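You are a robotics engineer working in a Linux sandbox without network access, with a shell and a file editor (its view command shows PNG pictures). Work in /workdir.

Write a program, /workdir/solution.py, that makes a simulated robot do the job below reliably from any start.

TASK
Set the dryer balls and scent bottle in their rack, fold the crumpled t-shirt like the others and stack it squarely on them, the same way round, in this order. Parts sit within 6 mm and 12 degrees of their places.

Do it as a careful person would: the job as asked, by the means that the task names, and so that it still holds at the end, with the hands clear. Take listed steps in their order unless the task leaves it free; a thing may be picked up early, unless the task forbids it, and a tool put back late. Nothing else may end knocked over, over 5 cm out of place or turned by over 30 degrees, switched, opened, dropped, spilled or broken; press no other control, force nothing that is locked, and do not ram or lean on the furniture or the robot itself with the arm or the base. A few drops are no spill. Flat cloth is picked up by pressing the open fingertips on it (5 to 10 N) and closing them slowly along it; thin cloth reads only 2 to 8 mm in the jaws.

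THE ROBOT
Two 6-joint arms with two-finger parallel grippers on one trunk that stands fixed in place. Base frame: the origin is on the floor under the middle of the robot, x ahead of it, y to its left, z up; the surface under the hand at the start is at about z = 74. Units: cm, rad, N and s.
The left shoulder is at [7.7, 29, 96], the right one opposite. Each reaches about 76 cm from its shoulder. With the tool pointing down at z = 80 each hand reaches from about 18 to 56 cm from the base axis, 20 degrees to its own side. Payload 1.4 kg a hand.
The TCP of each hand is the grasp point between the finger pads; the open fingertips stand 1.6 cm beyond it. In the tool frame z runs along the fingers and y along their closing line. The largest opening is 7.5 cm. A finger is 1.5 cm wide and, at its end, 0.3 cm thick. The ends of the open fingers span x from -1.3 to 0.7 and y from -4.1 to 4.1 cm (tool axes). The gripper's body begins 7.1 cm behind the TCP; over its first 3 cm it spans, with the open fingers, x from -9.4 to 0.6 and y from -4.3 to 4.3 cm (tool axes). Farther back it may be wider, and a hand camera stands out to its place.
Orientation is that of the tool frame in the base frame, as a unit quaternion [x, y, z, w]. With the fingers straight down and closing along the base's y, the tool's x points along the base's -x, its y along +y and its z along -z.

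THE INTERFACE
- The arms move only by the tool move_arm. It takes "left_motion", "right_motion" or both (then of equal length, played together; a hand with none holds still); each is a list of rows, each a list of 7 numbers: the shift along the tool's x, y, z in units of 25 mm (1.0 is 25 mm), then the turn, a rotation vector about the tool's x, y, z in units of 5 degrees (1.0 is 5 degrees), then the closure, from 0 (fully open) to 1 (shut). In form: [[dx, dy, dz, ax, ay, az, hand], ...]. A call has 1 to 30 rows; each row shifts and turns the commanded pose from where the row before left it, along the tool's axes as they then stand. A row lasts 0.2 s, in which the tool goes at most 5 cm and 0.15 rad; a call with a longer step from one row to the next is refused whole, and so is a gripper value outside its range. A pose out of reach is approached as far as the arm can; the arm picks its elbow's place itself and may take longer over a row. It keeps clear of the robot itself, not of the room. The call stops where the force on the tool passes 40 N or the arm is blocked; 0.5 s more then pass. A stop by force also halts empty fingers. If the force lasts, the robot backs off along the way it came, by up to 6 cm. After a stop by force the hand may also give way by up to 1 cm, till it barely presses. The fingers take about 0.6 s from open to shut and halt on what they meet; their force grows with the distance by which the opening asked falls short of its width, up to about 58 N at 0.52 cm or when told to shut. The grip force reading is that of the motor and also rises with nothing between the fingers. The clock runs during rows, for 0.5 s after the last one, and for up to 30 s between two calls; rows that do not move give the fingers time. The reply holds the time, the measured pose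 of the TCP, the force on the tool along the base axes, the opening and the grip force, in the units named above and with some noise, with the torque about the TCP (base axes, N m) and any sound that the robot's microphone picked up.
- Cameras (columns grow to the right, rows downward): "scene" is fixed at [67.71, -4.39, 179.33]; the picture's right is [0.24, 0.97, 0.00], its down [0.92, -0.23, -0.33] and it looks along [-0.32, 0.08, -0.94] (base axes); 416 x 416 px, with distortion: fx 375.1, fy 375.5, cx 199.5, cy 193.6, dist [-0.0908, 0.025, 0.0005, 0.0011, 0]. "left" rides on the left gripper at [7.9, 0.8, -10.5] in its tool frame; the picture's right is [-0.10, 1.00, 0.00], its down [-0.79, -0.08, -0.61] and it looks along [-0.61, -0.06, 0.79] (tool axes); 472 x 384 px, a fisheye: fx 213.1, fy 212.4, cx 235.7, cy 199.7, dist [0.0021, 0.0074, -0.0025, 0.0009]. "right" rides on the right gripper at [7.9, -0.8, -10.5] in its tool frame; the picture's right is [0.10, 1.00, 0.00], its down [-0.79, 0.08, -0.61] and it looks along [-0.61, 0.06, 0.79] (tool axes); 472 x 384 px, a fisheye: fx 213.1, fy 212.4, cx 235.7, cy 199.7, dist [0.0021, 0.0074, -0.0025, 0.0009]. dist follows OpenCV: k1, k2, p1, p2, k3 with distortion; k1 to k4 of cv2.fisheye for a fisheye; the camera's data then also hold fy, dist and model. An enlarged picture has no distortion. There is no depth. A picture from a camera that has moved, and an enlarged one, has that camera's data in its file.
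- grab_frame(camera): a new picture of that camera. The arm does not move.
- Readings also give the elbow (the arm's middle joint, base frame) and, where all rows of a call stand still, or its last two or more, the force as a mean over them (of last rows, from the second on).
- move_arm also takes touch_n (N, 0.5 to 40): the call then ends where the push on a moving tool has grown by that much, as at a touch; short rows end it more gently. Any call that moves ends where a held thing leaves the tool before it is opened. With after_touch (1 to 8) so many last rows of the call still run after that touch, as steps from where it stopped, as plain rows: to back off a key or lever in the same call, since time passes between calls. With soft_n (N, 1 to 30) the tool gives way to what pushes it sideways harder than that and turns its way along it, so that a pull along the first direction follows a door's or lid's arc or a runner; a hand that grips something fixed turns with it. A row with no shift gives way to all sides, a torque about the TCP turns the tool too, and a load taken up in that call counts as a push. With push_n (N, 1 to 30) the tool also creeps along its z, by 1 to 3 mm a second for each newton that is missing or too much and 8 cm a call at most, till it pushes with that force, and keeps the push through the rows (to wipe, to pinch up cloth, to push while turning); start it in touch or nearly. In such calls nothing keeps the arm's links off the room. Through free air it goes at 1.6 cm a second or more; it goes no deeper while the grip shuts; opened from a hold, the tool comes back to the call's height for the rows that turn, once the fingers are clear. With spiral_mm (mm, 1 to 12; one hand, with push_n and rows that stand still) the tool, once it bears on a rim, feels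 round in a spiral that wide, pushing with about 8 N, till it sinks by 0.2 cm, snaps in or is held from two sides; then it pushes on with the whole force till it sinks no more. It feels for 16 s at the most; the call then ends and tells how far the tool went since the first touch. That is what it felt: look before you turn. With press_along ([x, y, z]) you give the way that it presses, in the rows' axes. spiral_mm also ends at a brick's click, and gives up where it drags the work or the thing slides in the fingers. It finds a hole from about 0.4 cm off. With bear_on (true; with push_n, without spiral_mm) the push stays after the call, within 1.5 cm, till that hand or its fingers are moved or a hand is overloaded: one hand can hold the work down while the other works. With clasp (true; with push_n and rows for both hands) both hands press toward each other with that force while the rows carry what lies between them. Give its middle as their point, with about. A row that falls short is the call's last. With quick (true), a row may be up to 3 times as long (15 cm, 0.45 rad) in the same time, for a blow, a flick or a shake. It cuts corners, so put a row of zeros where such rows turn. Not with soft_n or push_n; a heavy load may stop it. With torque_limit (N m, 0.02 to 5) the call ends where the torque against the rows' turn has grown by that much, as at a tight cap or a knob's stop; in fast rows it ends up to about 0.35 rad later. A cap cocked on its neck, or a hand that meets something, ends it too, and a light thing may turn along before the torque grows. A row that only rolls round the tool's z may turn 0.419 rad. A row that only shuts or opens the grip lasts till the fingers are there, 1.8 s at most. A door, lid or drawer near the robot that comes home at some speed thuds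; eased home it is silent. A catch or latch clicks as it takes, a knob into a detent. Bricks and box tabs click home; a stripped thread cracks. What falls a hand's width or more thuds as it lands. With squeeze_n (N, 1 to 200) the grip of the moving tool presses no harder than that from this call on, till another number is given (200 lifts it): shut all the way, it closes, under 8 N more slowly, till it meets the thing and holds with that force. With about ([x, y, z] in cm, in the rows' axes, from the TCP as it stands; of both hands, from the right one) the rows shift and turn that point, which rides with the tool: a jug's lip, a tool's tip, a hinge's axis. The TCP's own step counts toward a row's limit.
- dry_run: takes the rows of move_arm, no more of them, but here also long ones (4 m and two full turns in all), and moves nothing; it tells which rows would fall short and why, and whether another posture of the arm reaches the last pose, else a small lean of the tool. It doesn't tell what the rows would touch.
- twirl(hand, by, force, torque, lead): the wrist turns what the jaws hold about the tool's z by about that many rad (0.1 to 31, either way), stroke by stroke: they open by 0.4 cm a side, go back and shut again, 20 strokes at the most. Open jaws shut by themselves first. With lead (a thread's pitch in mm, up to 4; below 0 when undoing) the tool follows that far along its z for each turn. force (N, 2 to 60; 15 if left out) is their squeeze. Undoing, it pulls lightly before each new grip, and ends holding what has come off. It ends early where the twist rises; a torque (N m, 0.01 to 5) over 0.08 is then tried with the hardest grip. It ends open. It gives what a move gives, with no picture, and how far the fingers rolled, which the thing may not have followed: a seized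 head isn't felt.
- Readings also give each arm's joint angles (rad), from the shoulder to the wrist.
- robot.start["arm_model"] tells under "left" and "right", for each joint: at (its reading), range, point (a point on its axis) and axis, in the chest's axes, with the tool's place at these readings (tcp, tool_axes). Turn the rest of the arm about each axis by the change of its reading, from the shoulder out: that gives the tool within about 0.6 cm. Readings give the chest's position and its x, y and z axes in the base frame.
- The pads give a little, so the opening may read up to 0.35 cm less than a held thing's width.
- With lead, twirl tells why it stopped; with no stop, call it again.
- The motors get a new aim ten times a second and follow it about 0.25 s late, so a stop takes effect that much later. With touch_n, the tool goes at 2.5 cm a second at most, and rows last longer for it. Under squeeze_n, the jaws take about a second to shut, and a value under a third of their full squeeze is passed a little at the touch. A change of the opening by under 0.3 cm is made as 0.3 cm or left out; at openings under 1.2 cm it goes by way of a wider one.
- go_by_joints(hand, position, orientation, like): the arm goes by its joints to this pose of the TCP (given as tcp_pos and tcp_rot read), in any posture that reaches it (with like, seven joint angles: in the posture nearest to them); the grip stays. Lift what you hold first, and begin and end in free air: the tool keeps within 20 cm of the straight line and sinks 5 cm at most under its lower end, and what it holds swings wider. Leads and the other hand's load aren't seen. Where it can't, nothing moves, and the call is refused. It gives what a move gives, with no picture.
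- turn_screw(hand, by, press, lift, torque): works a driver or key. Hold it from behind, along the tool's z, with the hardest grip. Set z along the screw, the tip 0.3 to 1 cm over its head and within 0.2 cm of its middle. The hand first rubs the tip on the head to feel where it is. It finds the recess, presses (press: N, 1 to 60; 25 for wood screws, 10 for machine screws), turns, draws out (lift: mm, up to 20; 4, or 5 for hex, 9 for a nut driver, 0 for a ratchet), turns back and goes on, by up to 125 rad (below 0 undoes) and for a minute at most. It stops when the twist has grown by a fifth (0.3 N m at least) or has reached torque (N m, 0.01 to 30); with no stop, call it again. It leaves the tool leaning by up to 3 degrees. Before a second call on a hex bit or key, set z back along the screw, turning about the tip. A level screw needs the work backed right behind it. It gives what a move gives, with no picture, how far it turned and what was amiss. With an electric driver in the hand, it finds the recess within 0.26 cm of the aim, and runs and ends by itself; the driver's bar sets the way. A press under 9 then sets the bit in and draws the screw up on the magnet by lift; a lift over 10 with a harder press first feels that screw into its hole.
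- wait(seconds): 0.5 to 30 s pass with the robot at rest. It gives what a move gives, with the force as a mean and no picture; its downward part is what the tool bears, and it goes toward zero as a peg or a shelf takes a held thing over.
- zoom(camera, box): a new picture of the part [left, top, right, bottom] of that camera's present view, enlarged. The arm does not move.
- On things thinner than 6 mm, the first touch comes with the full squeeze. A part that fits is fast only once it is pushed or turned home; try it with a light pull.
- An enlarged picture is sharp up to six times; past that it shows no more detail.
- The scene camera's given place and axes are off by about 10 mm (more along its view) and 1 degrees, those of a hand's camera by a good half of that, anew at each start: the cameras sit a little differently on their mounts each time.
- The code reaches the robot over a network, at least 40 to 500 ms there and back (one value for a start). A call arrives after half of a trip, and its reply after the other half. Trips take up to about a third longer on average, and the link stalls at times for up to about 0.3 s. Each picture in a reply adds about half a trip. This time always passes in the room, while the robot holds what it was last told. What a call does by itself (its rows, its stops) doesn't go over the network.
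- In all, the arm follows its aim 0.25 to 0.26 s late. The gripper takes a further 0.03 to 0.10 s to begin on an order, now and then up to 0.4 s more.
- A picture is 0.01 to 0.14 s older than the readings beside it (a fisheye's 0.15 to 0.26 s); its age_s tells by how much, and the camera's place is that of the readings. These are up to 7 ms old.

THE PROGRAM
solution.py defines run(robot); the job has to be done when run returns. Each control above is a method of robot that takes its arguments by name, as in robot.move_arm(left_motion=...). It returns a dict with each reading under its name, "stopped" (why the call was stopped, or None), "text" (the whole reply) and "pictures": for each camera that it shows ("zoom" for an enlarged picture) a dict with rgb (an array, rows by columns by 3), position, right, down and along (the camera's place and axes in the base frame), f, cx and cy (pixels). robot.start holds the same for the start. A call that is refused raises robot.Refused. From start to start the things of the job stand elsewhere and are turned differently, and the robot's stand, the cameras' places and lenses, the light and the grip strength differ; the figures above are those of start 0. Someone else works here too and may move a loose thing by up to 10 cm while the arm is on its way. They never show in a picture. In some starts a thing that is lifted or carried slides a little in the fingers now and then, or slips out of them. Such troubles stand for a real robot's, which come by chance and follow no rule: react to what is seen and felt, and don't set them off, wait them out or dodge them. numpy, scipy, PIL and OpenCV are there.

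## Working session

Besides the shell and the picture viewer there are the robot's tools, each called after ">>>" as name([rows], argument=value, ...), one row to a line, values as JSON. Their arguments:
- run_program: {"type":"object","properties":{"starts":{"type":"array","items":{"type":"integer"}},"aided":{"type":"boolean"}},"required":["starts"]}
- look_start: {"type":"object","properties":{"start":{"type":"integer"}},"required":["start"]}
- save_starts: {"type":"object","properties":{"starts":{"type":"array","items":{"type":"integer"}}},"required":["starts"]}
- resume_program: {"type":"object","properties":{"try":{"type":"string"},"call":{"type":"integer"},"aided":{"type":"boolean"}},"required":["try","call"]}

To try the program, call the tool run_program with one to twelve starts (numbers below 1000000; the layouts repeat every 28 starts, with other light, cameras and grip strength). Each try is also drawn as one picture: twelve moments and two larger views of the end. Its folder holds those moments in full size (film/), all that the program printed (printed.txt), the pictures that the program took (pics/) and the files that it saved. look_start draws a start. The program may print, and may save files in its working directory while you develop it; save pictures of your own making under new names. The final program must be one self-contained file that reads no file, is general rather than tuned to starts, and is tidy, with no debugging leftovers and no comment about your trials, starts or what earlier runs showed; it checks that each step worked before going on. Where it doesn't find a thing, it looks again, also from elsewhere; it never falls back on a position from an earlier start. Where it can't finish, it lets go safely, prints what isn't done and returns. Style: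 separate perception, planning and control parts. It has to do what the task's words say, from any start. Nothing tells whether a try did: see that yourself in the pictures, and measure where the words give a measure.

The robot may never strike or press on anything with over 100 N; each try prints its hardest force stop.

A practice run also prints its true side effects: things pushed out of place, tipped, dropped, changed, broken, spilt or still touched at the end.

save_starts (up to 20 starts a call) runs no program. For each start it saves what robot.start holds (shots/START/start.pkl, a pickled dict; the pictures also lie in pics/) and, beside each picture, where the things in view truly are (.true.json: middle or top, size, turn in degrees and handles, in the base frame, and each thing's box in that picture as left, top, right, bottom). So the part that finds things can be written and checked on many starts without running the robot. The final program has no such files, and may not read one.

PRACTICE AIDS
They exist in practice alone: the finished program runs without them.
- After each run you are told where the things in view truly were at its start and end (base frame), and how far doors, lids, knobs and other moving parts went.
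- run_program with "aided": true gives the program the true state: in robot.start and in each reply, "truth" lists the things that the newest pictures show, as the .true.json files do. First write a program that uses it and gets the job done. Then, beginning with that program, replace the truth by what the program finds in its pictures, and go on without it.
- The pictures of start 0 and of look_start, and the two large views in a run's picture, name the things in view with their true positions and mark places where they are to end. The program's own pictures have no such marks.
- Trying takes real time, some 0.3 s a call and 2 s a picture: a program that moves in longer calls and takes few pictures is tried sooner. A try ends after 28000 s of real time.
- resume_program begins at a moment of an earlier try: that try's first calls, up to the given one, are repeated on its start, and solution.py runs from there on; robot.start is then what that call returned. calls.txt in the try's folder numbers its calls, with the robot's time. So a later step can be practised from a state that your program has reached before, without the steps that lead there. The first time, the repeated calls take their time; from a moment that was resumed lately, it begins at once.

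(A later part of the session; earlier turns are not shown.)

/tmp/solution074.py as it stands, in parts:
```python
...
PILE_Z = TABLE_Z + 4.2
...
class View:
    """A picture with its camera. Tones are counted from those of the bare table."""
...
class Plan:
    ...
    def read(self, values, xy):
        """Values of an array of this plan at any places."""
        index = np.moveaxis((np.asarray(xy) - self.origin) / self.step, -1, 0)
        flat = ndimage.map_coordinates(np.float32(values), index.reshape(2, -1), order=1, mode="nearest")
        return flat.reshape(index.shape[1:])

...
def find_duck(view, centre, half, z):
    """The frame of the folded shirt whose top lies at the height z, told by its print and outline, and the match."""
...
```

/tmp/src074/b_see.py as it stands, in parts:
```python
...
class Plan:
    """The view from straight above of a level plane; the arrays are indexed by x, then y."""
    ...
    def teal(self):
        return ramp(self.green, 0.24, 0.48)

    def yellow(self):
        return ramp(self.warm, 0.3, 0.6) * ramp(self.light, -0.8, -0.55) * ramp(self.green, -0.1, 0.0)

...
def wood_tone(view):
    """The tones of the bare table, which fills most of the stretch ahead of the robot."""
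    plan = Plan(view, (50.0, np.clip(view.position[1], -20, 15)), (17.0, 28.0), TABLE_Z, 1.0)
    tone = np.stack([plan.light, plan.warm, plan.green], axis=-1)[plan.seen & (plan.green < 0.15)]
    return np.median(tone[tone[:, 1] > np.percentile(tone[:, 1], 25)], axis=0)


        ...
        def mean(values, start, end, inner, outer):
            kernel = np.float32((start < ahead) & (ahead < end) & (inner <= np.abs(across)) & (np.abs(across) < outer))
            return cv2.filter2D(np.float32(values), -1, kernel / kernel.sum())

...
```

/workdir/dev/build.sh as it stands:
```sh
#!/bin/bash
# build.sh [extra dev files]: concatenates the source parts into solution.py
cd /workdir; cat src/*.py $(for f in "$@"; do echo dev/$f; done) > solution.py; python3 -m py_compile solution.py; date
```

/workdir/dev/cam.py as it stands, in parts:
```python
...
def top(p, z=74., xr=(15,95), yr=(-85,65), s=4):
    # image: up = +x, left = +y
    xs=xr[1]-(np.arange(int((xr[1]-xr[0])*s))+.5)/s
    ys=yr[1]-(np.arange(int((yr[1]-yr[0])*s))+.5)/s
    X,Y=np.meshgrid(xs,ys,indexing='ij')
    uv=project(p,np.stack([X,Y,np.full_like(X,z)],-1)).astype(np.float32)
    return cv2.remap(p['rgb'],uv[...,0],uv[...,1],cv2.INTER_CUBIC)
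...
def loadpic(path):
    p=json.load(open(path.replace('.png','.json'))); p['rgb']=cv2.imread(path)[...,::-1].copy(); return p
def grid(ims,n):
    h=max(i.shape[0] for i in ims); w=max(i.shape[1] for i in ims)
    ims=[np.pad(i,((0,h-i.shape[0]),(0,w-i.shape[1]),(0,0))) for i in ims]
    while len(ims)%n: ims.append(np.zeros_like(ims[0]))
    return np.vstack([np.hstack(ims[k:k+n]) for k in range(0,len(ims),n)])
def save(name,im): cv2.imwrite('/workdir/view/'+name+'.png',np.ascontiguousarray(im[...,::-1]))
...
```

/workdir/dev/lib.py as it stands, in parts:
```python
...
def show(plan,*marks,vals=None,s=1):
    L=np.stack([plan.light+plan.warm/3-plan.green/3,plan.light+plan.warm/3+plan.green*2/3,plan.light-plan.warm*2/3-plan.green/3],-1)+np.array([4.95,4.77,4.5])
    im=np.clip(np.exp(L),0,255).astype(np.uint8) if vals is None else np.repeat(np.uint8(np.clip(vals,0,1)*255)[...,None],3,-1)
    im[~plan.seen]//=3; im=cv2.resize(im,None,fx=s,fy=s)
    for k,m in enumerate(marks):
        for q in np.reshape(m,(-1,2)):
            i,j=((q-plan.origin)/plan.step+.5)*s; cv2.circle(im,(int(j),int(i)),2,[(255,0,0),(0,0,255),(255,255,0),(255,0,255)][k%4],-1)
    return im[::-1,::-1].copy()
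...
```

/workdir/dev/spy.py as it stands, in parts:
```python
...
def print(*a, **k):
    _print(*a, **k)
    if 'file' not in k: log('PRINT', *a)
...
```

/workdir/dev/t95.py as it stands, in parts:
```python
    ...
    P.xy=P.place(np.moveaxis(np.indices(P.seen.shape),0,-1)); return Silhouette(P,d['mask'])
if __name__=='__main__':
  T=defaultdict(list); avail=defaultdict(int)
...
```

View /workdir/runs/074_start1017/film.png

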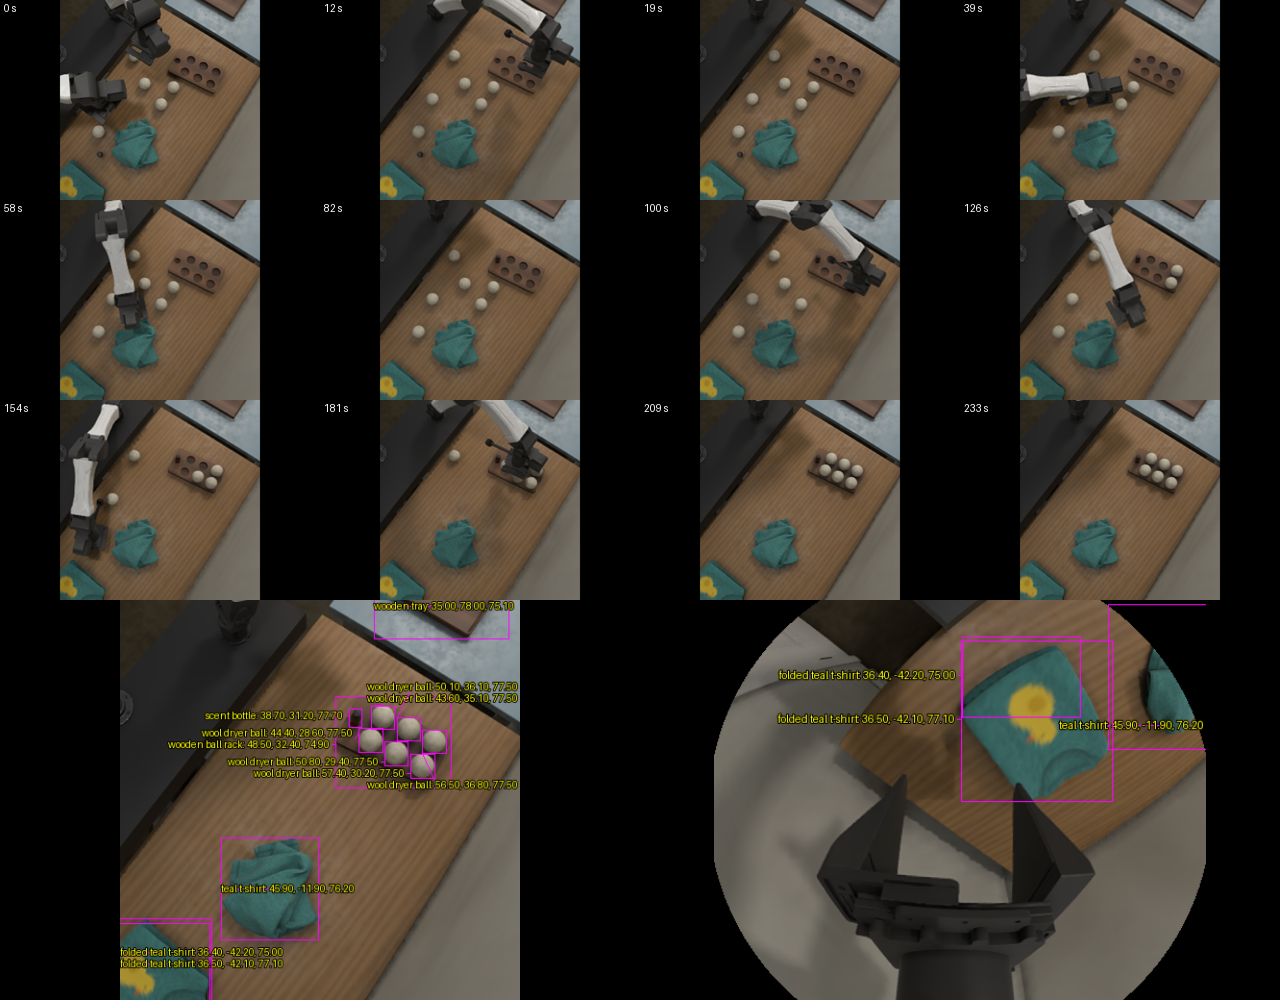

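View /workdir/runs/074_start1016/film.png

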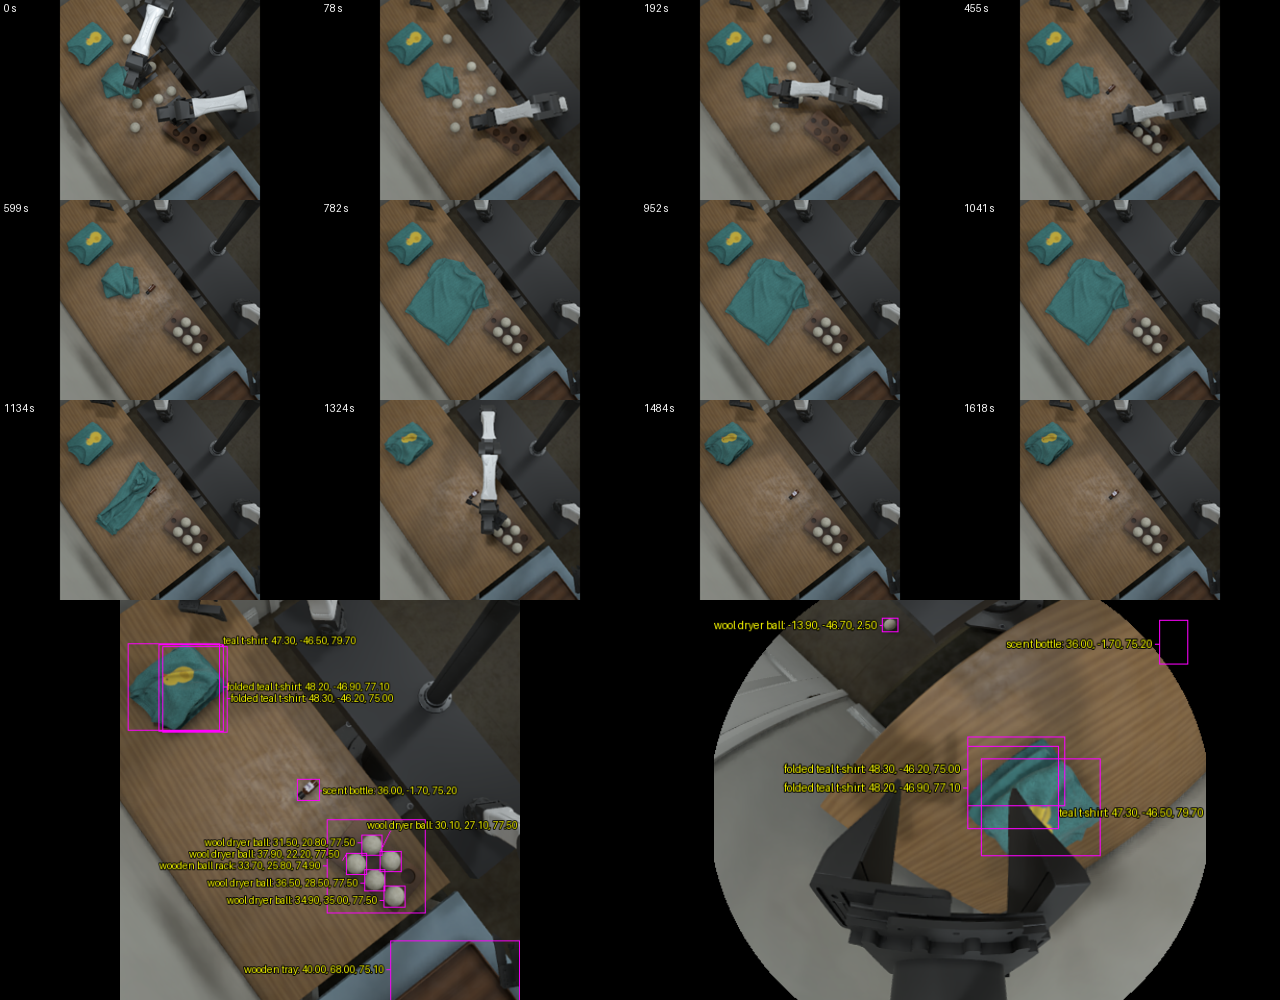

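```bash
cd /workdir; tail -25 runs/074_start1017/calls.txt | cut -c1-100; ls runs/074_start1017/pics | grep png | tail -22; grep -n "def find_pile" -A62 src/b_see*.py; cat dev/cam.py; cat dev/st.py
```

```text
139 202.9 s move_arm
140 204.0 s move_arm
141 205.2 s move_arm
142 208.1 s move_arm
143 208.2 s zoom
144 208.6 s grab_frame
145 209.1 s grab_frame
146 209.3 s zoom
147 209.7 s zoom
148 210.0 s zoom
149 210.3 s zoom
150 212.7 s move_arm
151 213.2 s grab_frame
152 215.7 s move_arm
153 216.3 s grab_frame
154 219.6 s move_arm
155 220.2 s grab_frame
156 222.5 s move_arm
157 226.2 s move_arm
158 226.8 s grab_frame
159 229.2 s move_arm
160 229.8 s grab_frame
161 232.1 s move_arm
162 232.3 s zoom
163 232.7 s zoom
123_left.png
130_left.png
138_left.png
143_left.png
147_left.png
155_left.png
158_left.png
162_left.png
170_zoom.png
171_scene.png
172_scene.png
173_zoom.png
174_zoom.png
175_zoom.png
176_zoom.png
178_right.png
180_right.png
182_right.png
186_left.png
188_left.png
191_zoom.png
192_zoom.png
import numpy as np, cv2, pickle, json
def project(p, P):
    P=np.asarray(P,float); d=P-np.asarray(p['position'])
    x=d@np.asarray(p['right']); y=d@np.asarray(p['down']); z=d@np.asarray(p['along'])
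    m=p.get('model'); k=p.get('dist')
    if m=='fisheye':
        r=np.hypot(x,y); t=np.arctan2(r,z); t2=t*t
        td=t*(1+t2*(k[0]+t2*(k[1]+t2*(k[2]+t2*k[3])))); s=td/np.maximum(r,1e-9)
        a,b=x*s,y*s
    else:
        z=np.maximum(z,1e-3)
        a,b=x/z,y/z
        if k is not None:
            r2=a*a+b*b; g=1+r2*(k[0]+r2*(k[1]+r2*k[4]))
            a,b=a*g+2*k[2]*a*b+k[3]*(r2+2*a*a), b*g+k[2]*(r2+2*b*b)+2*k[3]*a*b
    return np.stack([p['f']*a+p['cx'], p.get('fy',p['f'])*b+p['cy']],-1)
def top(p, z=74., xr=(15,95), yr=(-85,65), s=4):
    # image: up = +x, left = +y
    xs=xr[1]-(np.arange(int((xr[1]-xr[0])*s))+.5)/s
    ys=yr[1]-(np.arange(int((yr[1]-yr[0])*s))+.5)/s
    X,Y=np.meshgrid(xs,ys,indexing='ij')
    uv=project(p,np.stack([X,Y,np.full_like(X,z)],-1)).astype(np.float32)
    return cv2.remap(p['rgb'],uv[...,0],uv[...,1],cv2.INTER_CUBIC)
def load(i): return pickle.load(open(f'/workdir/shots/{i}/start.pkl','rb'))
def truth(i):
    out={}
    for c in ('scene','left','right'):
        for t in json.load(open(f'/workdir/shots/{i}/pics/000_{c}.true.json'))['things']:
            out[(t['name'],tuple(t['centre']))]=t
    return list(out.values())
def loadpic(path):
    p=json.load(open(path.replace('.png','.json'))); p['rgb']=cv2.imread(path)[...,::-1].copy(); return p
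def grid(ims,n):
    h=max(i.shape[0] for i in ims); w=max(i.shape[1] for i in ims)
    ims=[np.pad(i,((0,h-i.shape[0]),(0,w-i.shape[1]),(0,0))) for i in ims]
    while len(ims)%n: ims.append(np.zeros_like(ims[0]))
    return np.vstack([np.hstack(ims[k:k+n]) for k in range(0,len(ims),n)])
def save(name,im): cv2.imwrite('/workdir/view/'+name+'.png',np.ascontiguousarray(im[...,::-1]))
import glob,os
def picfile(run,call):
    d='/workdir/runs/'+run.replace('/','_start'); fs=sorted((f for f in glob.glob(d+'/pics/*.png') if not os.path.basename(f).startswith('000')),key=lambda f:int(os.path.basename(f).split('_')[0]))
    cs=[int(l.split()[0]) for l in open(d+'/calls.txt') if l.split() and l.split()[-1] in('zoom','grab_frame')]
    cs=cs[len(cs)-len(fs):]
    return fs[max(k for k,c in enumerate(cs) if c<=call)]
exec(open('/workdir/dev/lib.py').read())
class Obj: pass
def state(run,name='spread',k=0):
    L=[l for l in open('/workdir/runs/'+run.replace('/','_start')+'/marks.txt') if l.startswith(name+' ')]
    return eval(L[k].split(' ',2)[2])
class Hands(ClothHands):
    def __init__(s,place): s.place=place; s.offsets={h:[] for h in SIDE}; s.held={}
    def plan(s,options,waypoints,least=0.5):
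        r=plan_carries(options,waypoints,s.place.obstacles())
        if not r: return -math.inf,None,None
        s.paths=r[0][2]; s.gap=min(map(arm_gap,*s.paths.values())) if len(options)==2 else 9
        return r[0] if s.gap>max(least,0.5) else (-math.inf,None,None)
def folding(run,name='spread',k=0):
    S=state(run,name,k); p=Workplace.__new__(Workplace); vars(p).update(S['place']); f=Folding.__new__(Folding); vars(f).update(S['fold']); f.place=p; f.hands=Hands(p); f.chance=np.random.default_rng(0)
    f.site=Site(p.table,p.rack,p.pile,View(cam.load(int(run.split('/')[1])%28)['pictures']['scene'])); return f
def shirt_at(f,run,n): return find_shirt(getview(run,n),(50,-8),45,f.place.pile)
ts=te=tb=lambda *a:''
```

```bash
cd /workdir; export OMP_NUM_THREADS=1 OPENBLAS_NUM_THREADS=1; bash dev/build.sh spy.py >/dev/null 2>&1; cat dev/lib.py; grep -n "def find_duck" -B32 -A42 src/b_see*.py | cut -d- -f3- ; grep -n "def print_mask" -A12 src/*.py;  grep -n "def cloth_mask" -A14 src/*.py; cat > dev/t109.py <<'EOF'
exec(open('/workdir/dev/st.py').read())
ims=[]
for f in ('172_scene','175_zoom','176_zoom','178_right','180_right','182_right'):
    p=cam.loadpic('/workdir/runs/074_start1017/pics/'+f+'.png'); v=View(p)
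    fr,l=find_duck(v,np.array([36.5,-42.]),14.,PILE_Z); print(f,fr.origin,fr.heading,l)
    ims.append(cam.top(p,PILE_Z,(16,56),(-62,-22),8))
cam.save('a',cam.grid(ims,3))
EOF
python dev/t109.py 2>&1 | tail
```

```text
import glob,numpy as np
np.set_printoptions(precision=2,suppress=True,linewidth=220)
for _f in sorted(glob.glob('/workdir/src/*.py')): exec(compile(open(_f).read(),_f,'exec'))
import cam,pickle,json,time
def show(plan,*marks,vals=None,s=1):
    L=np.stack([plan.light+plan.warm/3-plan.green/3,plan.light+plan.warm/3+plan.green*2/3,plan.light-plan.warm*2/3-plan.green/3],-1)+np.array([4.95,4.77,4.5])
    im=np.clip(np.exp(L),0,255).astype(np.uint8) if vals is None else np.repeat(np.uint8(np.clip(vals,0,1)*255)[...,None],3,-1)
    im[~plan.seen]//=3; im=cv2.resize(im,None,fx=s,fy=s)
    for k,m in enumerate(marks):
        for q in np.reshape(m,(-1,2)):
            i,j=((q-plan.origin)/plan.step+.5)*s; cv2.circle(im,(int(j),int(i)),2,[(255,0,0),(0,0,255),(255,255,0),(255,0,255)][k%4],-1)
    return im[::-1,::-1].copy()
def handview(i,e,h):
    s=cam.load(i); tool=Pose(np.array(s[h+'_tcp_pos']),Rotation.from_quat(s[h+'_tcp_rot']).as_matrix())
    v=View(s['pictures'][h]); ME=mount_error(v,tool); W=wood_tone(v)
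    tool=Pose(*e['pose'][h]); v=View(e['pic'],W); v.position=v.position+tool.rot@ME; v.tool=tool; v.opening=e['opening'][h]
    return v
def draw(v,rgb,*sets,s=2,box=None):
    im=cv2.resize((255*(rgb/255.)**.75).astype(np.uint8),None,fx=s,fy=s,interpolation=cv2.INTER_CUBIC)
    for k,P in enumerate(sets):
        for u in v.pixels(P).reshape(-1,2):
            if np.abs(u).max()<2000: cv2.circle(im,tuple(np.int32((u+.5)*s)),1,[(0,255,0),(255,0,0),(0,0,255)][k],-1)
    return im
log=lambda *a:None
def views(run):
    out={}; f=open('/workdir/runs/'+run.replace('/','_start')+'/views.pkl','rb')
    while True:
        try: r=pickle.load(f); out[r[0]]=r
        except EOFError: return out
def getview(run,call):
    V=views(run); n,d,wood,truth=V[max(k for k in V if k<=call)]; p=cam.loadpic(cam.picfile(run,n)); v=View(p,wood); vars(v).update(d); v.rgb=p['rgb']; v.truth=truth
    if v.tool is not None: v.tool=Pose(*v.tool)
    return v

def zoomview(run,call):
    V=views(run); return getview(run,max(k for k in V if k<=call and V[k][1]['tool'] is None and 'zoom' in cam.picfile(run,k)))
def looks(run): return [l for l in open('/workdir/runs/'+run.replace('/','_start')+'/log.txt') if re.search(r'^\d+ +[\d.]+ shirt \[',l)]

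    Cloth that stands up by bulk may hide the rim on its far side. Gives where the pivot truly is, the turn
    as a matrix, and the share of the visible rim that fits."""
    level = points[:, 2].mean()
    plan = Plan(view, points[:, :2].mean(axis=0), np.ptp(points[:, :2], axis=0) / 2 + 9.0, level, 0.2)
    depths, clear = depth_map(plan, cleaned(plan.teal())), ndimage.binary_erosion(plan.seen, iterations=2)
    rays = points - view.position
    slopes = (rays[:, :2] * normals).sum(axis=1) / -rays[:, 2]
    doubt = 0.2 + 0.35 * np.abs(slopes) + bulk * np.maximum(slopes, 0.0) + 0.012 * length(points - pivot)

    def traces(change):
        rays = pivot + change[:3] + (points - pivot) @ turn_about(change[3:]).T - view.position
        return (view.position + rays * (level - view.position[2]) / np.minimum(rays[:, 2:], -0.5))[:, :2]

    def misses(change, seen):
        return np.append(plan.read(depths, traces(change * spread)) * seen / doubt, 1.5 * change)

    def cost(change):
        places = traces(change * spread)
        miss = np.minimum(np.abs(plan.read(depths, places)) / (doubt + 0.4), 2.0)
        return np.where(plan.read(clear, places) > 0.5, miss, 0.8).mean() + 0.02 * change @ change

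    shifts = itertools.product(np.linspace(-2.4, 2.4, 13), repeat=2)
    change = min((np.array([x, y, 0, 0, 0, 0]) for x, y in shifts), key=cost)
    for softness in (2.0, 1.0, 1.0):
        seen = plan.read(clear, traces(change * spread)) > 0.5
        fit = least_squares(misses, change, args=(seen,), loss="cauchy", f_scale=softness, diff_step=None)
        change = fit.x
    share = (np.abs(fit.fun[:-6]) < 1.5)[seen].sum() / max(seen.sum(), 15)
    return pivot + (change * spread)[:3], turn_about((change * spread)[3:]), share


src/b_see_cloth.py:303:def find_duck(view, centre, half, z):
    """The frame of the folded shirt whose top lies at the height z, told by its print and outline, and the match."""
    plan = Plan(view, centre, np.add(half, 14.0), z, 0.4)
    teal, yellow = (np.where(plan.seen, values, 0.5) for values in (plan.teal(), plan.yellow()))
    rim, outward = spaced(FOLDED_OUTLINE, 2.0)
    terms = ((teal, rim - 2.0 * outward, 1.0), (teal, rim + 3.5 * outward, -1.0),
             (yellow, [(-6.5, 0), (-4, 0), (-0.8, 0)], 0.5))
    yellow_on_teal = plan.ring_mean(yellow, 0.0, 2.0)[0] * plan.ring_mean(teal, 5.0, 6.0)[0] * plan.seen
    ducks = plan.peaks(yellow_on_teal, 0.35, 8.0)[:4]
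    frames = [Frame(duck - Frame((0, 0), heading).world(DUCK + (back, 0)), heading)
              for duck in ducks for heading in range(0, 360, 4) for back in (-1.0, 0.5)]
    fits = [(frame, sum(weight * plan.read(values, frame.world(spots)).mean() for values, spots, weight in terms) / 1.5)
            for frame in frames]
    return max(fits, key=last, default=(None, 0.0))


def fit_pile(view, pile, spot, spread):
    """Where the view shows a spot on the pile's top, the turn that levels the view, and the match."""
    rim, outward = spaced(FOLDED_OUTLINE, 1.0)
    rim, outward = pile.world(rim), outward @ pile.axes
    faces_camera = ((view.position[:2] - rim) * outward).sum(axis=1) > 0
    duck = pile.world(DUCK_OUTLINE)
    points = np.vstack([at(rim, np.where(faces_camera, TABLE_Z + 0.6, PILE_Z - 0.6)), at(duck, PILE_Z)])
    inward = pile.world(DUCK) - duck
    return register(view, points, np.vstack([outward, 0.1 * inward]), at(pile.world(spot), PILE_Z), spread)


def stack_fault(bare, stacked, pile, size, duck):
    """How far the shirt lies beside the pile's middle, and by how much it is beyond the limits of a square stack.

    bare and stacked are views from one place, before and after; the shirt has this size and its print at duck."""
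    frame = find_duck(bare, pile.origin, 6.0, PILE_Z)[0] or pile
    middle, turn, _ = fit_pile(bare, Frame(frame.origin, pile.heading), (0.0, 0.0), (1.5, 1.5, 0.7, 0.05, 0.05, 0.07))
    frame = Frame(middle, pile.heading + angle_of(turn[:, 0]))
    edges, _ = outline_from_above(bare, frame, middle[2] - 0.5)
    overhangs = (outline_from_above(stacked, frame, middle[2] + 1.3)[0] - edges) * [[-1.0], [1.0]]
    seen = outline_from_above(stacked, frame, middle[2] + 3.5)[1]
    log('   overhangs', overhangs.ravel(), 'edges', edges.ravel(), 'duck', None if seen is None else seen - duck)  #D
    recesses = overhangs.max(axis=0) + PILE_SIZE - size
    faults = overhangs.max() - 2.1, recesses.max() - 2.9, 9.0 if seen is None else np.abs(seen - duck).max() - 3.5
    return 0.65 * (overhangs[1] - overhangs[0]), max(faults)


src/b_see_cloth.py:39:def cloth_mask(plan):
src/b_see_cloth.py-40-    return cleaned(np.maximum(plan.teal(), plan.yellow()))
src/b_see_cloth.py-41-
src/b_see_cloth.py-42-
src/b_see_cloth.py-43-def depth_map(plan, mask):
src/b_see_cloth.py-44-    """How deep each cell lies within the mask, or outside it; an unseen cell takes after the nearest seen one."""
src/b_see_cloth.py-45-    mask = mask[tuple(ndimage.distance_transform_edt(~plan.seen, return_distances=False, return_indices=True))]
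src/b_see_cloth.py-46-    depth = np.where(mask, ndimage.distance_transform_edt(mask) - 0.5, 0.5 - ndimage.distance_transform_edt(~mask))
src/b_see_cloth.py-47-    return cv2.GaussianBlur(np.float32(depth * plan.step), (0, 0), 0.8)
src/b_see_cloth.py-48-
src/b_see_cloth.py-49-
src/b_see_cloth.py-50-class Silhouette:
src/b_see_cloth.py-51-    """A piece of cloth as seen from above."""
src/b_see_cloth.py-52-
src/b_see_cloth.py-53-    def __init__(self, plan, mask):
Traceback (most recent call last):
  File "/workdir/dev/t109.py", line 5, in <module>
    fr,l=find_duck(v,np.array([36.5,-42.]),14.,PILE_Z); print(f,fr.origin,fr.heading,l)
                                                                ^^^^^^^^^
AttributeError: 'NoneType' object has no attribute 'origin'
```

```bash
cd /workdir; sed -n 293,390p src/g_job.py; python - <<'EOF'
import sys,glob,os; sys.path.insert(0,'/workdir/dev')
import cam,cv2,numpy as np
d='/workdir/runs/074_start1016'
fs=sorted((f for f in glob.glob(d+'/pics/*.png') if not os.path.basename(f).startswith('000')),key=lambda f:int(os.path.basename(f).split('_')[0]))
cs=[l.split() for l in open(d+'/calls.txt') if l.split() and l.split()[-1] in('zoom','grab_frame')]
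print(len(fs),len(cs)); cs=cs[len(cs)-len(fs):]
ims=[]
for f,c in zip(fs,cs):
    if float(c[1])>620: break
    im=cv2.resize(cv2.imread(f)[...,::-1],(236,192)).copy(); cv2.putText(im,os.path.basename(f)[:-4]+' '+c[1],(2,14),0,.45,(255,255,0),1); ims.append(im)
print(len(ims))
for k in range(0,len(ims),48): cam.save('b%d'%(k//48),cam.grid(ims[k:k+48],8))
EOF
```

```text
        self.arms.settle({hand: pose.pos + (0, 0, 3.0)}, 0.6, 1)
        self.arms.shift({hand: (0, 0, -3.4 if self.arms.opening(hand) > 3.5 else -4.6)}, 1.0)
        self.let_go(hand)

    def let_go(self, hand):
        self.arms.set_opening([hand], self.arms.opening(hand) + 0.7)
        self.arms.set_opening([hand], min(self.arms.opening(hand) + 1.2, 6.4))
        self.arms.shift({hand: (0, 0, HOVER)})
        self.arms.closure[hand] = 0.0

    def check_hold(self, hand, width):
        if abs(self.arms.opening(hand) - width) > 0.6:
            raise Trouble(f"nothing is held: the {hand} hand reads {self.arms.opening(hand)} cm")

    def sight_hole(self, hand, spot):
        """The hand's view, where it shows a hole of the rack, and the turn that levels it. Follows a moved rack."""
        for last_look in (False, True):
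            view = self.eyes.hand(hand)
            free = view.screens
            view.screens = free + [(view.tool.pos, view.opening / 2 + 0.6)]
            hole, turn, match = fit_rack(view, self.place.rack, self.place.filled, spot)
            view.screens = free
            if match < .6: log('   rack match %.2f' % match)  #D
            if match > (0.4 if last_look else 0.5):
                return view, hole, turn
            if not last_look:
                pose, before = self.arms.aim[hand], self.place.rack.world(spot)
                self.place.look_at_rack()
                self.arms.travel({hand: shifted(raised(pose, 1.5), at(self.place.rack.world(spot) - before, 0.0))})
        raise Trouble("the rack is not seen from the hand")

    # The balls

    def choose_ball(self):
        """The hand and the ball that are easiest, the left hand being the one that reaches the rack."""
        options = []
        for hand, (index, ball) in itertools.product(SIDE, enumerate(self.place.balls)):
            grip = best_grip(hand, at(ball, BALL_Z), BALL_HOLD, FULL_OPENING,
                             self.place.obstacles(ball), failed=self.failed)
            if grip:
                doubt = sum(length(ball - other) < 2.0 for other in self.place.false_balls)
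                doubt += not on_table(self.place.table, ball)
                options.append((grip.score - 0.55 * (hand == "right") - doubt, hand, index, grip))
        if not options:
            raise Trouble("no ball is in reach")
        return max(options, key=first)[1:]

    def take_ball(self, hand, index, grip, hold=BALL_HOLD, opening=FULL_OPENING):
        place, arms = self.place, self.arms
        expected, leeway = place.balls.pop(index), 3.3 + 1.2 * min(len(self.failed), 2)
        self.failed.append(grip.pose)
        arms.park([OTHER[hand]])
        arms.travel({hand: raised(grip.pose, HOVER)})
        view = self.eyes.hand(hand)
        near = [ball for ball in find_balls(view, place.table, expected, 7.0) if length(ball - expected) < leeway]
        nearest = min(near, key=lambda ball: length(ball - expected), default=expected)
        centre, match = fit_ball(view, at(nearest, BALL_Z))
        log('ball', hand, expected, 'tilt', grip.tilt, 'score %.1f' % grip.score, 'seen', centre - at(expected, BALL_Z), '%.2f' % match, len(near), tr('dryer', centre))  #D
        seated = (length(place.rack.world(SEATS[place.filled]) - centre[:2]) < 2.2).any()
        if match < (0.28 if near else 0.6) or length(centre[:2] - expected) > leeway or seated:
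            place.false_balls += [expected] * int(not near or seated)
            raise Trouble("the ball is not where it was")
        self.residuals.append(centre[:2] - expected)
        target = centre - arms.pose(hand).rot @ hold
        arms.plan_opening([hand], opening)
        arms.shift({hand: target + 4.0 * UP - arms.pose(hand).pos})
        arms.settle({hand: target + 4.0 * UP}, 0.4, 2, (1, 1, 0))
        centre, match = fit_ball(self.eyes.hand(hand), centre)
        if match < .7 or length(centre - arms.pose(hand).rot @ BALL_HOLD - target) > .8: log('   again', centre - arms.pose(hand).rot @ BALL_HOLD - target, '%.2f' % match)  #D
        if match < 0.25:
            raise Trouble("the ball has gone")
        target = centre - arms.pose(hand).rot @ hold
        arms.settle({hand: target}, 0.45, 1, (1, 1, 0))
        arms.shift({hand: target - arms.pose(hand).pos}, 2.0)
        arms.settle({hand: target}, 0.6, 2, (0, 0, 1))
        arms.shut([hand], BALL_FORCE)
        self.check_hold(hand, 2 * BALL_RADIUS - 0.25)
        self.failed.pop()

    def draw_out(self, hand, index, grip):
        """Slides a ball away from the shirt. Were it lifted there, cloth caught with it would come along."""
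        place, self.drawn = self.place, self.drawn + 1
        way = way_out(hand, grip.pose, place.table, place.obstacles(place.balls[index]))
        self.take_ball(hand, index, grip, SHALLOW_BALL_HOLD, 6.8)
        log('   draw out', way, self.arms.opening(hand))  #D
        self.arms.shift({hand: way}, 1.5)
        self.arms.shift({hand: -0.6 * UP}, 1.0)
        self.let_go(hand)

    def seat_ball(self, seat):
        """Gives whether a ball went into the seat; if not, one was moved to make it easier."""
        place, arms = self.place, self.arms
        hand, index, grip = self.choose_ball()
        log('   heap room %.1f' % clearance(grip.pose, FULL_OPENING, place.heap()))  #D
        if self.drawn < 3 and clearance(grip.pose, FULL_OPENING, place.heap()) < 0.9:
            self.draw_out(hand, index, grip)
            return False
        if hand == "right":
434 434
141
```

```bash
cd /workdir; export OMP_NUM_THREADS=1 OPENBLAS_NUM_THREADS=1; grep -n "def teal" -B3 -A14 src/b_see.py; sed -n 1,45p src/b_see.py; cat src/c_eyes.py; cat > dev/t109.py <<'EOF'
exec(open('/workdir/dev/st.py').read())
ims=[]
for r,f,c in (('1017','172_scene',(36.5,-42)),('1017','175_zoom',(36.5,-42)),('1017','178_right',(36.5,-42)),('1017','182_right',(36.5,-42)),('1015','000_scene',(39,-48)),('1016','000_scene',(48,-47)),('1019','000_scene',(52,-45))):
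    try: p=cam.loadpic('/workdir/runs/074_start'+r+'/pics/'+f+'.png')
    except Exception as e: print(e); continue
    v=View(p); pl=Plan(v,np.array(c),20.,PILE_Z,.4)
    m=(ndimage.binary_erosion(pl.seen,iterations=2))&(pl.warm>np.percentile(pl.warm[pl.seen],98))
    print(r,f,'duck light %.2f warm %.2f green %.2f'%(pl.light[m].mean(),pl.warm[m].mean(),pl.green[m].mean()),'yellow %.2f'%pl.yellow()[m].mean(), 'wood', getattr(v,'wood',None))
    ims+= [show(pl,s=2),show(pl,vals=pl.yellow(),s=2),show(pl,vals=pl.teal(),s=2)]
cam.save('a',cam.grid(ims,6))
EOF
python dev/t109.py 2>&1 | tail
```

```text
138-            values[length(self.xy - found[-1]) < apart] = least
139-        return found
140-
141:    def teal(self):
142-        return ramp(self.green, 0.24, 0.48)
143-
144-    def yellow(self):
145-        return ramp(self.warm, 0.3, 0.6) * ramp(self.light, -0.8, -0.55) * ramp(self.green, -0.1, 0.0)
146-
147-    def neutral(self):
148-        return ramp(self.warm, -0.08, -0.24) * ramp(self.green, 0.42, 0.28)
149-
150-    def white(self):
151-        return self.neutral() * ramp(self.light, -0.45, -0.05)
152-
153-    def wooden(self):
154-        return ramp(np.abs(self.warm), 0.3, 0.15) * ramp(np.abs(self.green), 0.2, 0.1) * ramp(self.light, -0.6, -0.35)
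155-
# ----------------------------------------------------------------------------------------------
# Perception
# ----------------------------------------------------------------------------------------------

FINGER_APEX = np.array([0.6, 3.94, 1.6])
LEVEL_AXES = np.array([(0.0, 1.0, 0.0), (-0.835, 0.0, -0.55), (-0.55, 0.0, 0.835)])
LEVEL_F = 400.0
PICTURE_LAG = 0.45


def ramp(values, zero, one):
    return np.clip((values - zero) / (one - zero), 0.0, 1.0)


def peak_index(values):
    return np.unravel_index(values.argmax(), values.shape)


def tones(rgb):
    """Log brightness, warmth (red over blue) and greenness (green over red, restored where it is overexposed)."""
    logs = np.log(rgb.astype(np.float32) + 4)
    green = logs[..., 1] - logs[..., 0]
    green += 3.0 * np.clip(green - 0.07, 0.0, 0.1) * ramp(logs[..., 1], math.log(228), math.log(244))
    return np.stack([logs.mean(axis=-1), logs[..., 0] - logs[..., 2], green], axis=-1)


class View:
    """A picture with its camera. Tones are counted from those of the bare table."""

    def __init__(self, picture, wood=(0.0, 0.0, 0.0)):
        self.tone = tones(np.asarray(picture["rgb"])) - np.float32(wood)
        self.position = np.array(picture["position"], float)
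        self.axes = np.array([picture["right"], picture["down"], picture["along"]], float)
        self.focal = np.array([picture["f"], picture.get("fy", picture["f"])], float)
        self.centre = np.array([picture["cx"], picture["cy"]], float)
        self.dist, self.fisheye = picture.get("dist"), picture.get("model") == "fisheye"
        self.lit = (np.asarray(picture["rgb"]).max(axis=-1) > 6) | (not self.fisheye)
        self.tool, self.opening, self.screens = None, 0.0, []

    def pixels(self, points):
        x, y, z = np.moveaxis((np.asarray(points, float) - self.position) @ self.axes.T, -1, 0)
        k = self.dist
        if self.fisheye:
            r = np.maximum(np.hypot(x, y), 1e-9)
            t = np.arctan2(r, z)
class Eyes:
    """Takes the pictures and corrects them for the cameras' errors."""

    def __init__(self, robot, arms):
        self.robot, self.arms = robot, arms
        self.offset = np.zeros(3)
        self.scene_camera = View(robot.start["pictures"]["scene"])
        self.wood = {name: wood_tone(View(robot.start["pictures"][name])) for name in ("scene", *SIDE)}
        self.mount_errors = {hand: [] for hand in SIDE}
        for hand in SIDE:
            self._gauge_mount(hand, View(robot.start["pictures"][hand]))

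    def _gauge_mount(self, hand, view):
        """Takes one more measure of where a hand's camera sits, unless it is beyond belief."""
        error = mount_error(view, self.arms.pose(hand))
        if length(error) < 2.6:
            self.mount_errors[hand].append(error)

    def _arm_screens(self, hands):
        return [ball for hand in hands for ball in zip(*arm_balls(hand, self.arms.pose(hand)))]

    def _scene_view(self, picture):
        view = View(picture, self.wood["scene"])
        view.position += self.offset
        view.screens = self._arm_screens(SIDE)
        keep(view, self.wood['scene'])  #D
        return view

    def scene(self):
        return self._scene_view(self.robot.grab_frame(camera="scene")["pictures"]["scene"])

    def zoom(self, centre, half):
        """The scene camera's enlarged view of a round patch of the table."""
        rim = at(np.array([unit(a) for a in range(0, 360, 30)]) * half + centre[:2], TABLE_Z + 2) - self.offset
        pixels, most = self.scene_camera.pixels(rim), min(self.scene_camera.lit.shape) - 1
        side = int(min(np.ptp(pixels, axis=0).max(), most))
        left, top = np.clip((pixels.min(axis=0) + pixels.max(axis=0) - side) / 2, 0, most - side).astype(int).tolist()
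        reply = self.robot.zoom(camera="scene", box=[left, top, left + side, top + side])
        return self._scene_view(reply["pictures"]["zoom"])

    def hand(self, hand):
        time.sleep(PICTURE_LAG)
        view = View(self.robot.grab_frame(camera=hand)["pictures"][hand], self.wood[hand])
        tool, opening = self.arms.pose(hand), self.arms.opening(hand)
        if opening > 7.4 and len(self.mount_errors[hand]) < 7:
            self._gauge_mount(hand, view)
        view.position += tool.rot @ np.median(self.mount_errors[hand] or [np.zeros(3)], axis=0)
        view.tool, view.opening, view.screens = tool, opening, self._arm_screens([OTHER[hand]])
        keep(view, self.wood[hand])  #D
        return view


1017 172_scene duck light 4.62 warm 1.33 green -0.22 yellow 0.00 wood None
1017 175_zoom duck light 4.60 warm 1.34 green -0.22 yellow 0.00 wood None
1017 178_right duck light 4.21 warm 0.97 green -0.28 yellow 0.00 wood None
1017 182_right duck light 4.09 warm 0.81 green -0.33 yellow 0.00 wood None
1015 000_scene duck light 4.66 warm 1.20 green -0.16 yellow 0.00 wood None
1016 000_scene duck light 4.87 warm 1.06 green -0.11 yellow 0.04 wood None
1019 000_scene duck light 4.65 warm 1.05 green -0.07 yellow 0.32 wood None
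```

View /workdir/view/b0.png

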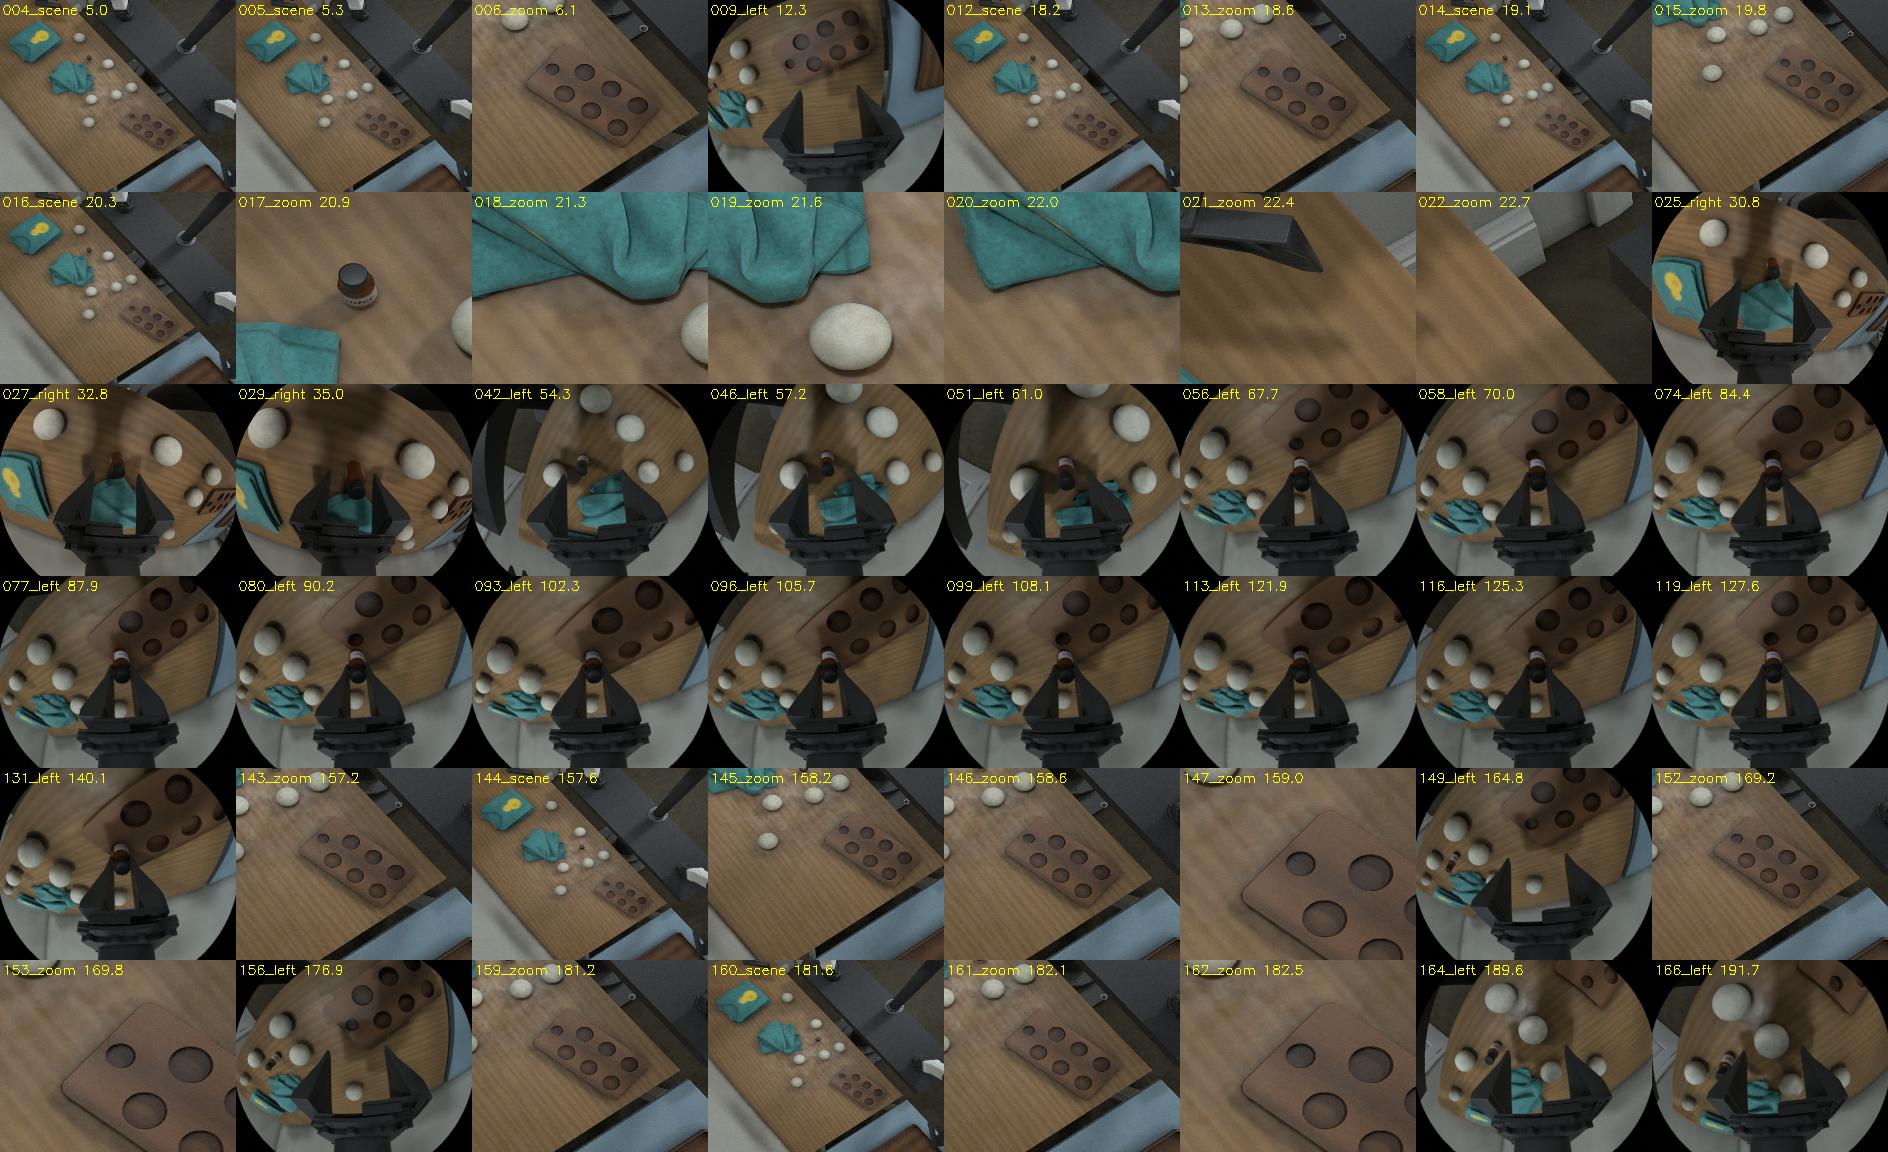

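```bash
cd /workdir; export OMP_NUM_THREADS=1 OPENBLAS_NUM_THREADS=1; ls runs/074_start1017/pics | head -8; grep -n "def wood_tone" -A14 src/b_see.py; cat > dev/t109.py <<'EOF'
exec(open('/workdir/dev/st.py').read())
def V(r,f):
    d='/workdir/runs/074_start'+r+'/pics/'; c=f.split('_')[1].replace('zoom','scene')
    w=wood_tone(View(cam.loadpic(sorted(glob.glob(d+'*_'+c+'.png'))[0])))
    return View(cam.loadpic(d+f+'.png'),w),w
if __name__=='__main__':
  ims=[]
  for r,f,c in (('1017','172_scene',(36.5,-42)),('1017','175_zoom',(36.5,-42)),('1017','178_right',(36.5,-42)),('1017','182_right',(36.5,-42)),('1015','005_scene',(39,-48)),('1016','005_scene',(48,-47)),('1019','005_scene',(52,-45))):
    try: v,w=V(r,f)
    except Exception as e: print(e); continue
    pl=Plan(v,np.array(c),20.,PILE_Z,.4)
    m=(ndimage.binary_erosion(pl.seen,iterations=2))&(pl.warm>np.percentile(pl.warm[pl.seen],98))
    fr,l=find_duck(v,np.array(c),14.,PILE_Z)
    print(r,f,'duck light %.2f warm %.2f green %.2f'%(pl.light[m].mean(),pl.warm[m].mean(),pl.green[m].mean()),'yellow %.2f'%pl.yellow()[m].mean(), 'teal green %.2f'%np.percentile(pl.green[pl.seen],90),'wood', w, fr and (fr.origin,fr.heading),l)
    ims+= [show(pl,s=2),show(pl,vals=pl.yellow(),s=2),show(pl,vals=pl.teal(),s=2)]
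  cam.save('a',cam.grid(ims,6))
EOF
python dev/t109.py 2>&1 | tail
```

```text
000_left.json
000_left.png
000_right.json
000_right.png
000_scene.json
000_scene.png
004_scene.json
004_scene.png
157:def wood_tone(view):
158-    """The tones of the bare table, which fills most of the stretch ahead of the robot."""
159-    plan = Plan(view, (50.0, np.clip(view.position[1], -20, 15)), (17.0, 28.0), TABLE_Z, 1.0)
160-    tone = np.stack([plan.light, plan.warm, plan.green], axis=-1)[plan.seen & (plan.green < 0.15)]
161-    return np.median(tone[tone[:, 1] > np.percentile(tone[:, 1], 25)], axis=0)
162-
163-
164-def mount_error(view, tool):
165-    """How far a hand's camera sits from its given place (tool axes), told by the open fingertips."""
166-    across, down = np.meshgrid(np.arange(-200, 200) / LEVEL_F, np.arange(-100, 220) / LEVEL_F)
167-    rays = np.stack([across, down, np.ones_like(down)], axis=-1) @ LEVEL_AXES
168-    tone = cv2.GaussianBlur(view.tone_at(view.position + rays @ tool.rot.T), (0, 0), 1)
169-    band = tone[200:260].reshape(-1, 3)
170-    tone -= np.median(band[band[:, 0] < np.percentile(band[:, 0], 25)], axis=0)
171-    background = np.maximum(ramp(tone[..., 0], 0.35, 0.75), ramp(length(tone[..., 1:]), 0.09, 0.32))
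1017 172_scene duck light 0.07 warm 0.74 green 0.05 yellow 1.00 teal green 0.77 wood [ 4.56  0.6  -0.27] (array([ 35.66, -42.3 ]), 8.0) 0.59343153
1017 175_zoom duck light 0.04 warm 0.74 green 0.05 yellow 0.99 teal green 0.78 wood [ 4.56  0.6  -0.27] (array([ 35.69, -42.55]), 4.0) 0.6023585
1017 178_right duck light -0.33 warm 0.29 green 0.01 yellow 0.24 teal green 0.79 wood [ 4.54  0.67 -0.29] (array([ 36.42, -42.75]), 348.0) 0.3949388
1017 182_right duck light -0.45 warm 0.14 green -0.04 yellow 0.00 teal green 0.79 wood [ 4.54  0.67 -0.29] None 0.0
1015 005_scene duck light -0.08 warm 0.62 green 0.06 yellow 0.81 teal green 0.79 wood [ 4.54  0.58 -0.24] (array([ 39.65, -50.49]), 32.0) 0.6419104
1016 005_scene duck light 0.30 warm 0.60 green 0.07 yellow 0.88 teal green 0.78 wood [ 4.55  0.47 -0.18] (array([ 48.66, -46.41]), 16.0) 0.98475033
1019 005_scene duck light 0.23 warm 0.70 green 0.05 yellow 1.00 teal green 0.78 wood [ 4.47  0.34 -0.12] (array([ 50.79, -44.35]), 4.0) 0.94736844
```

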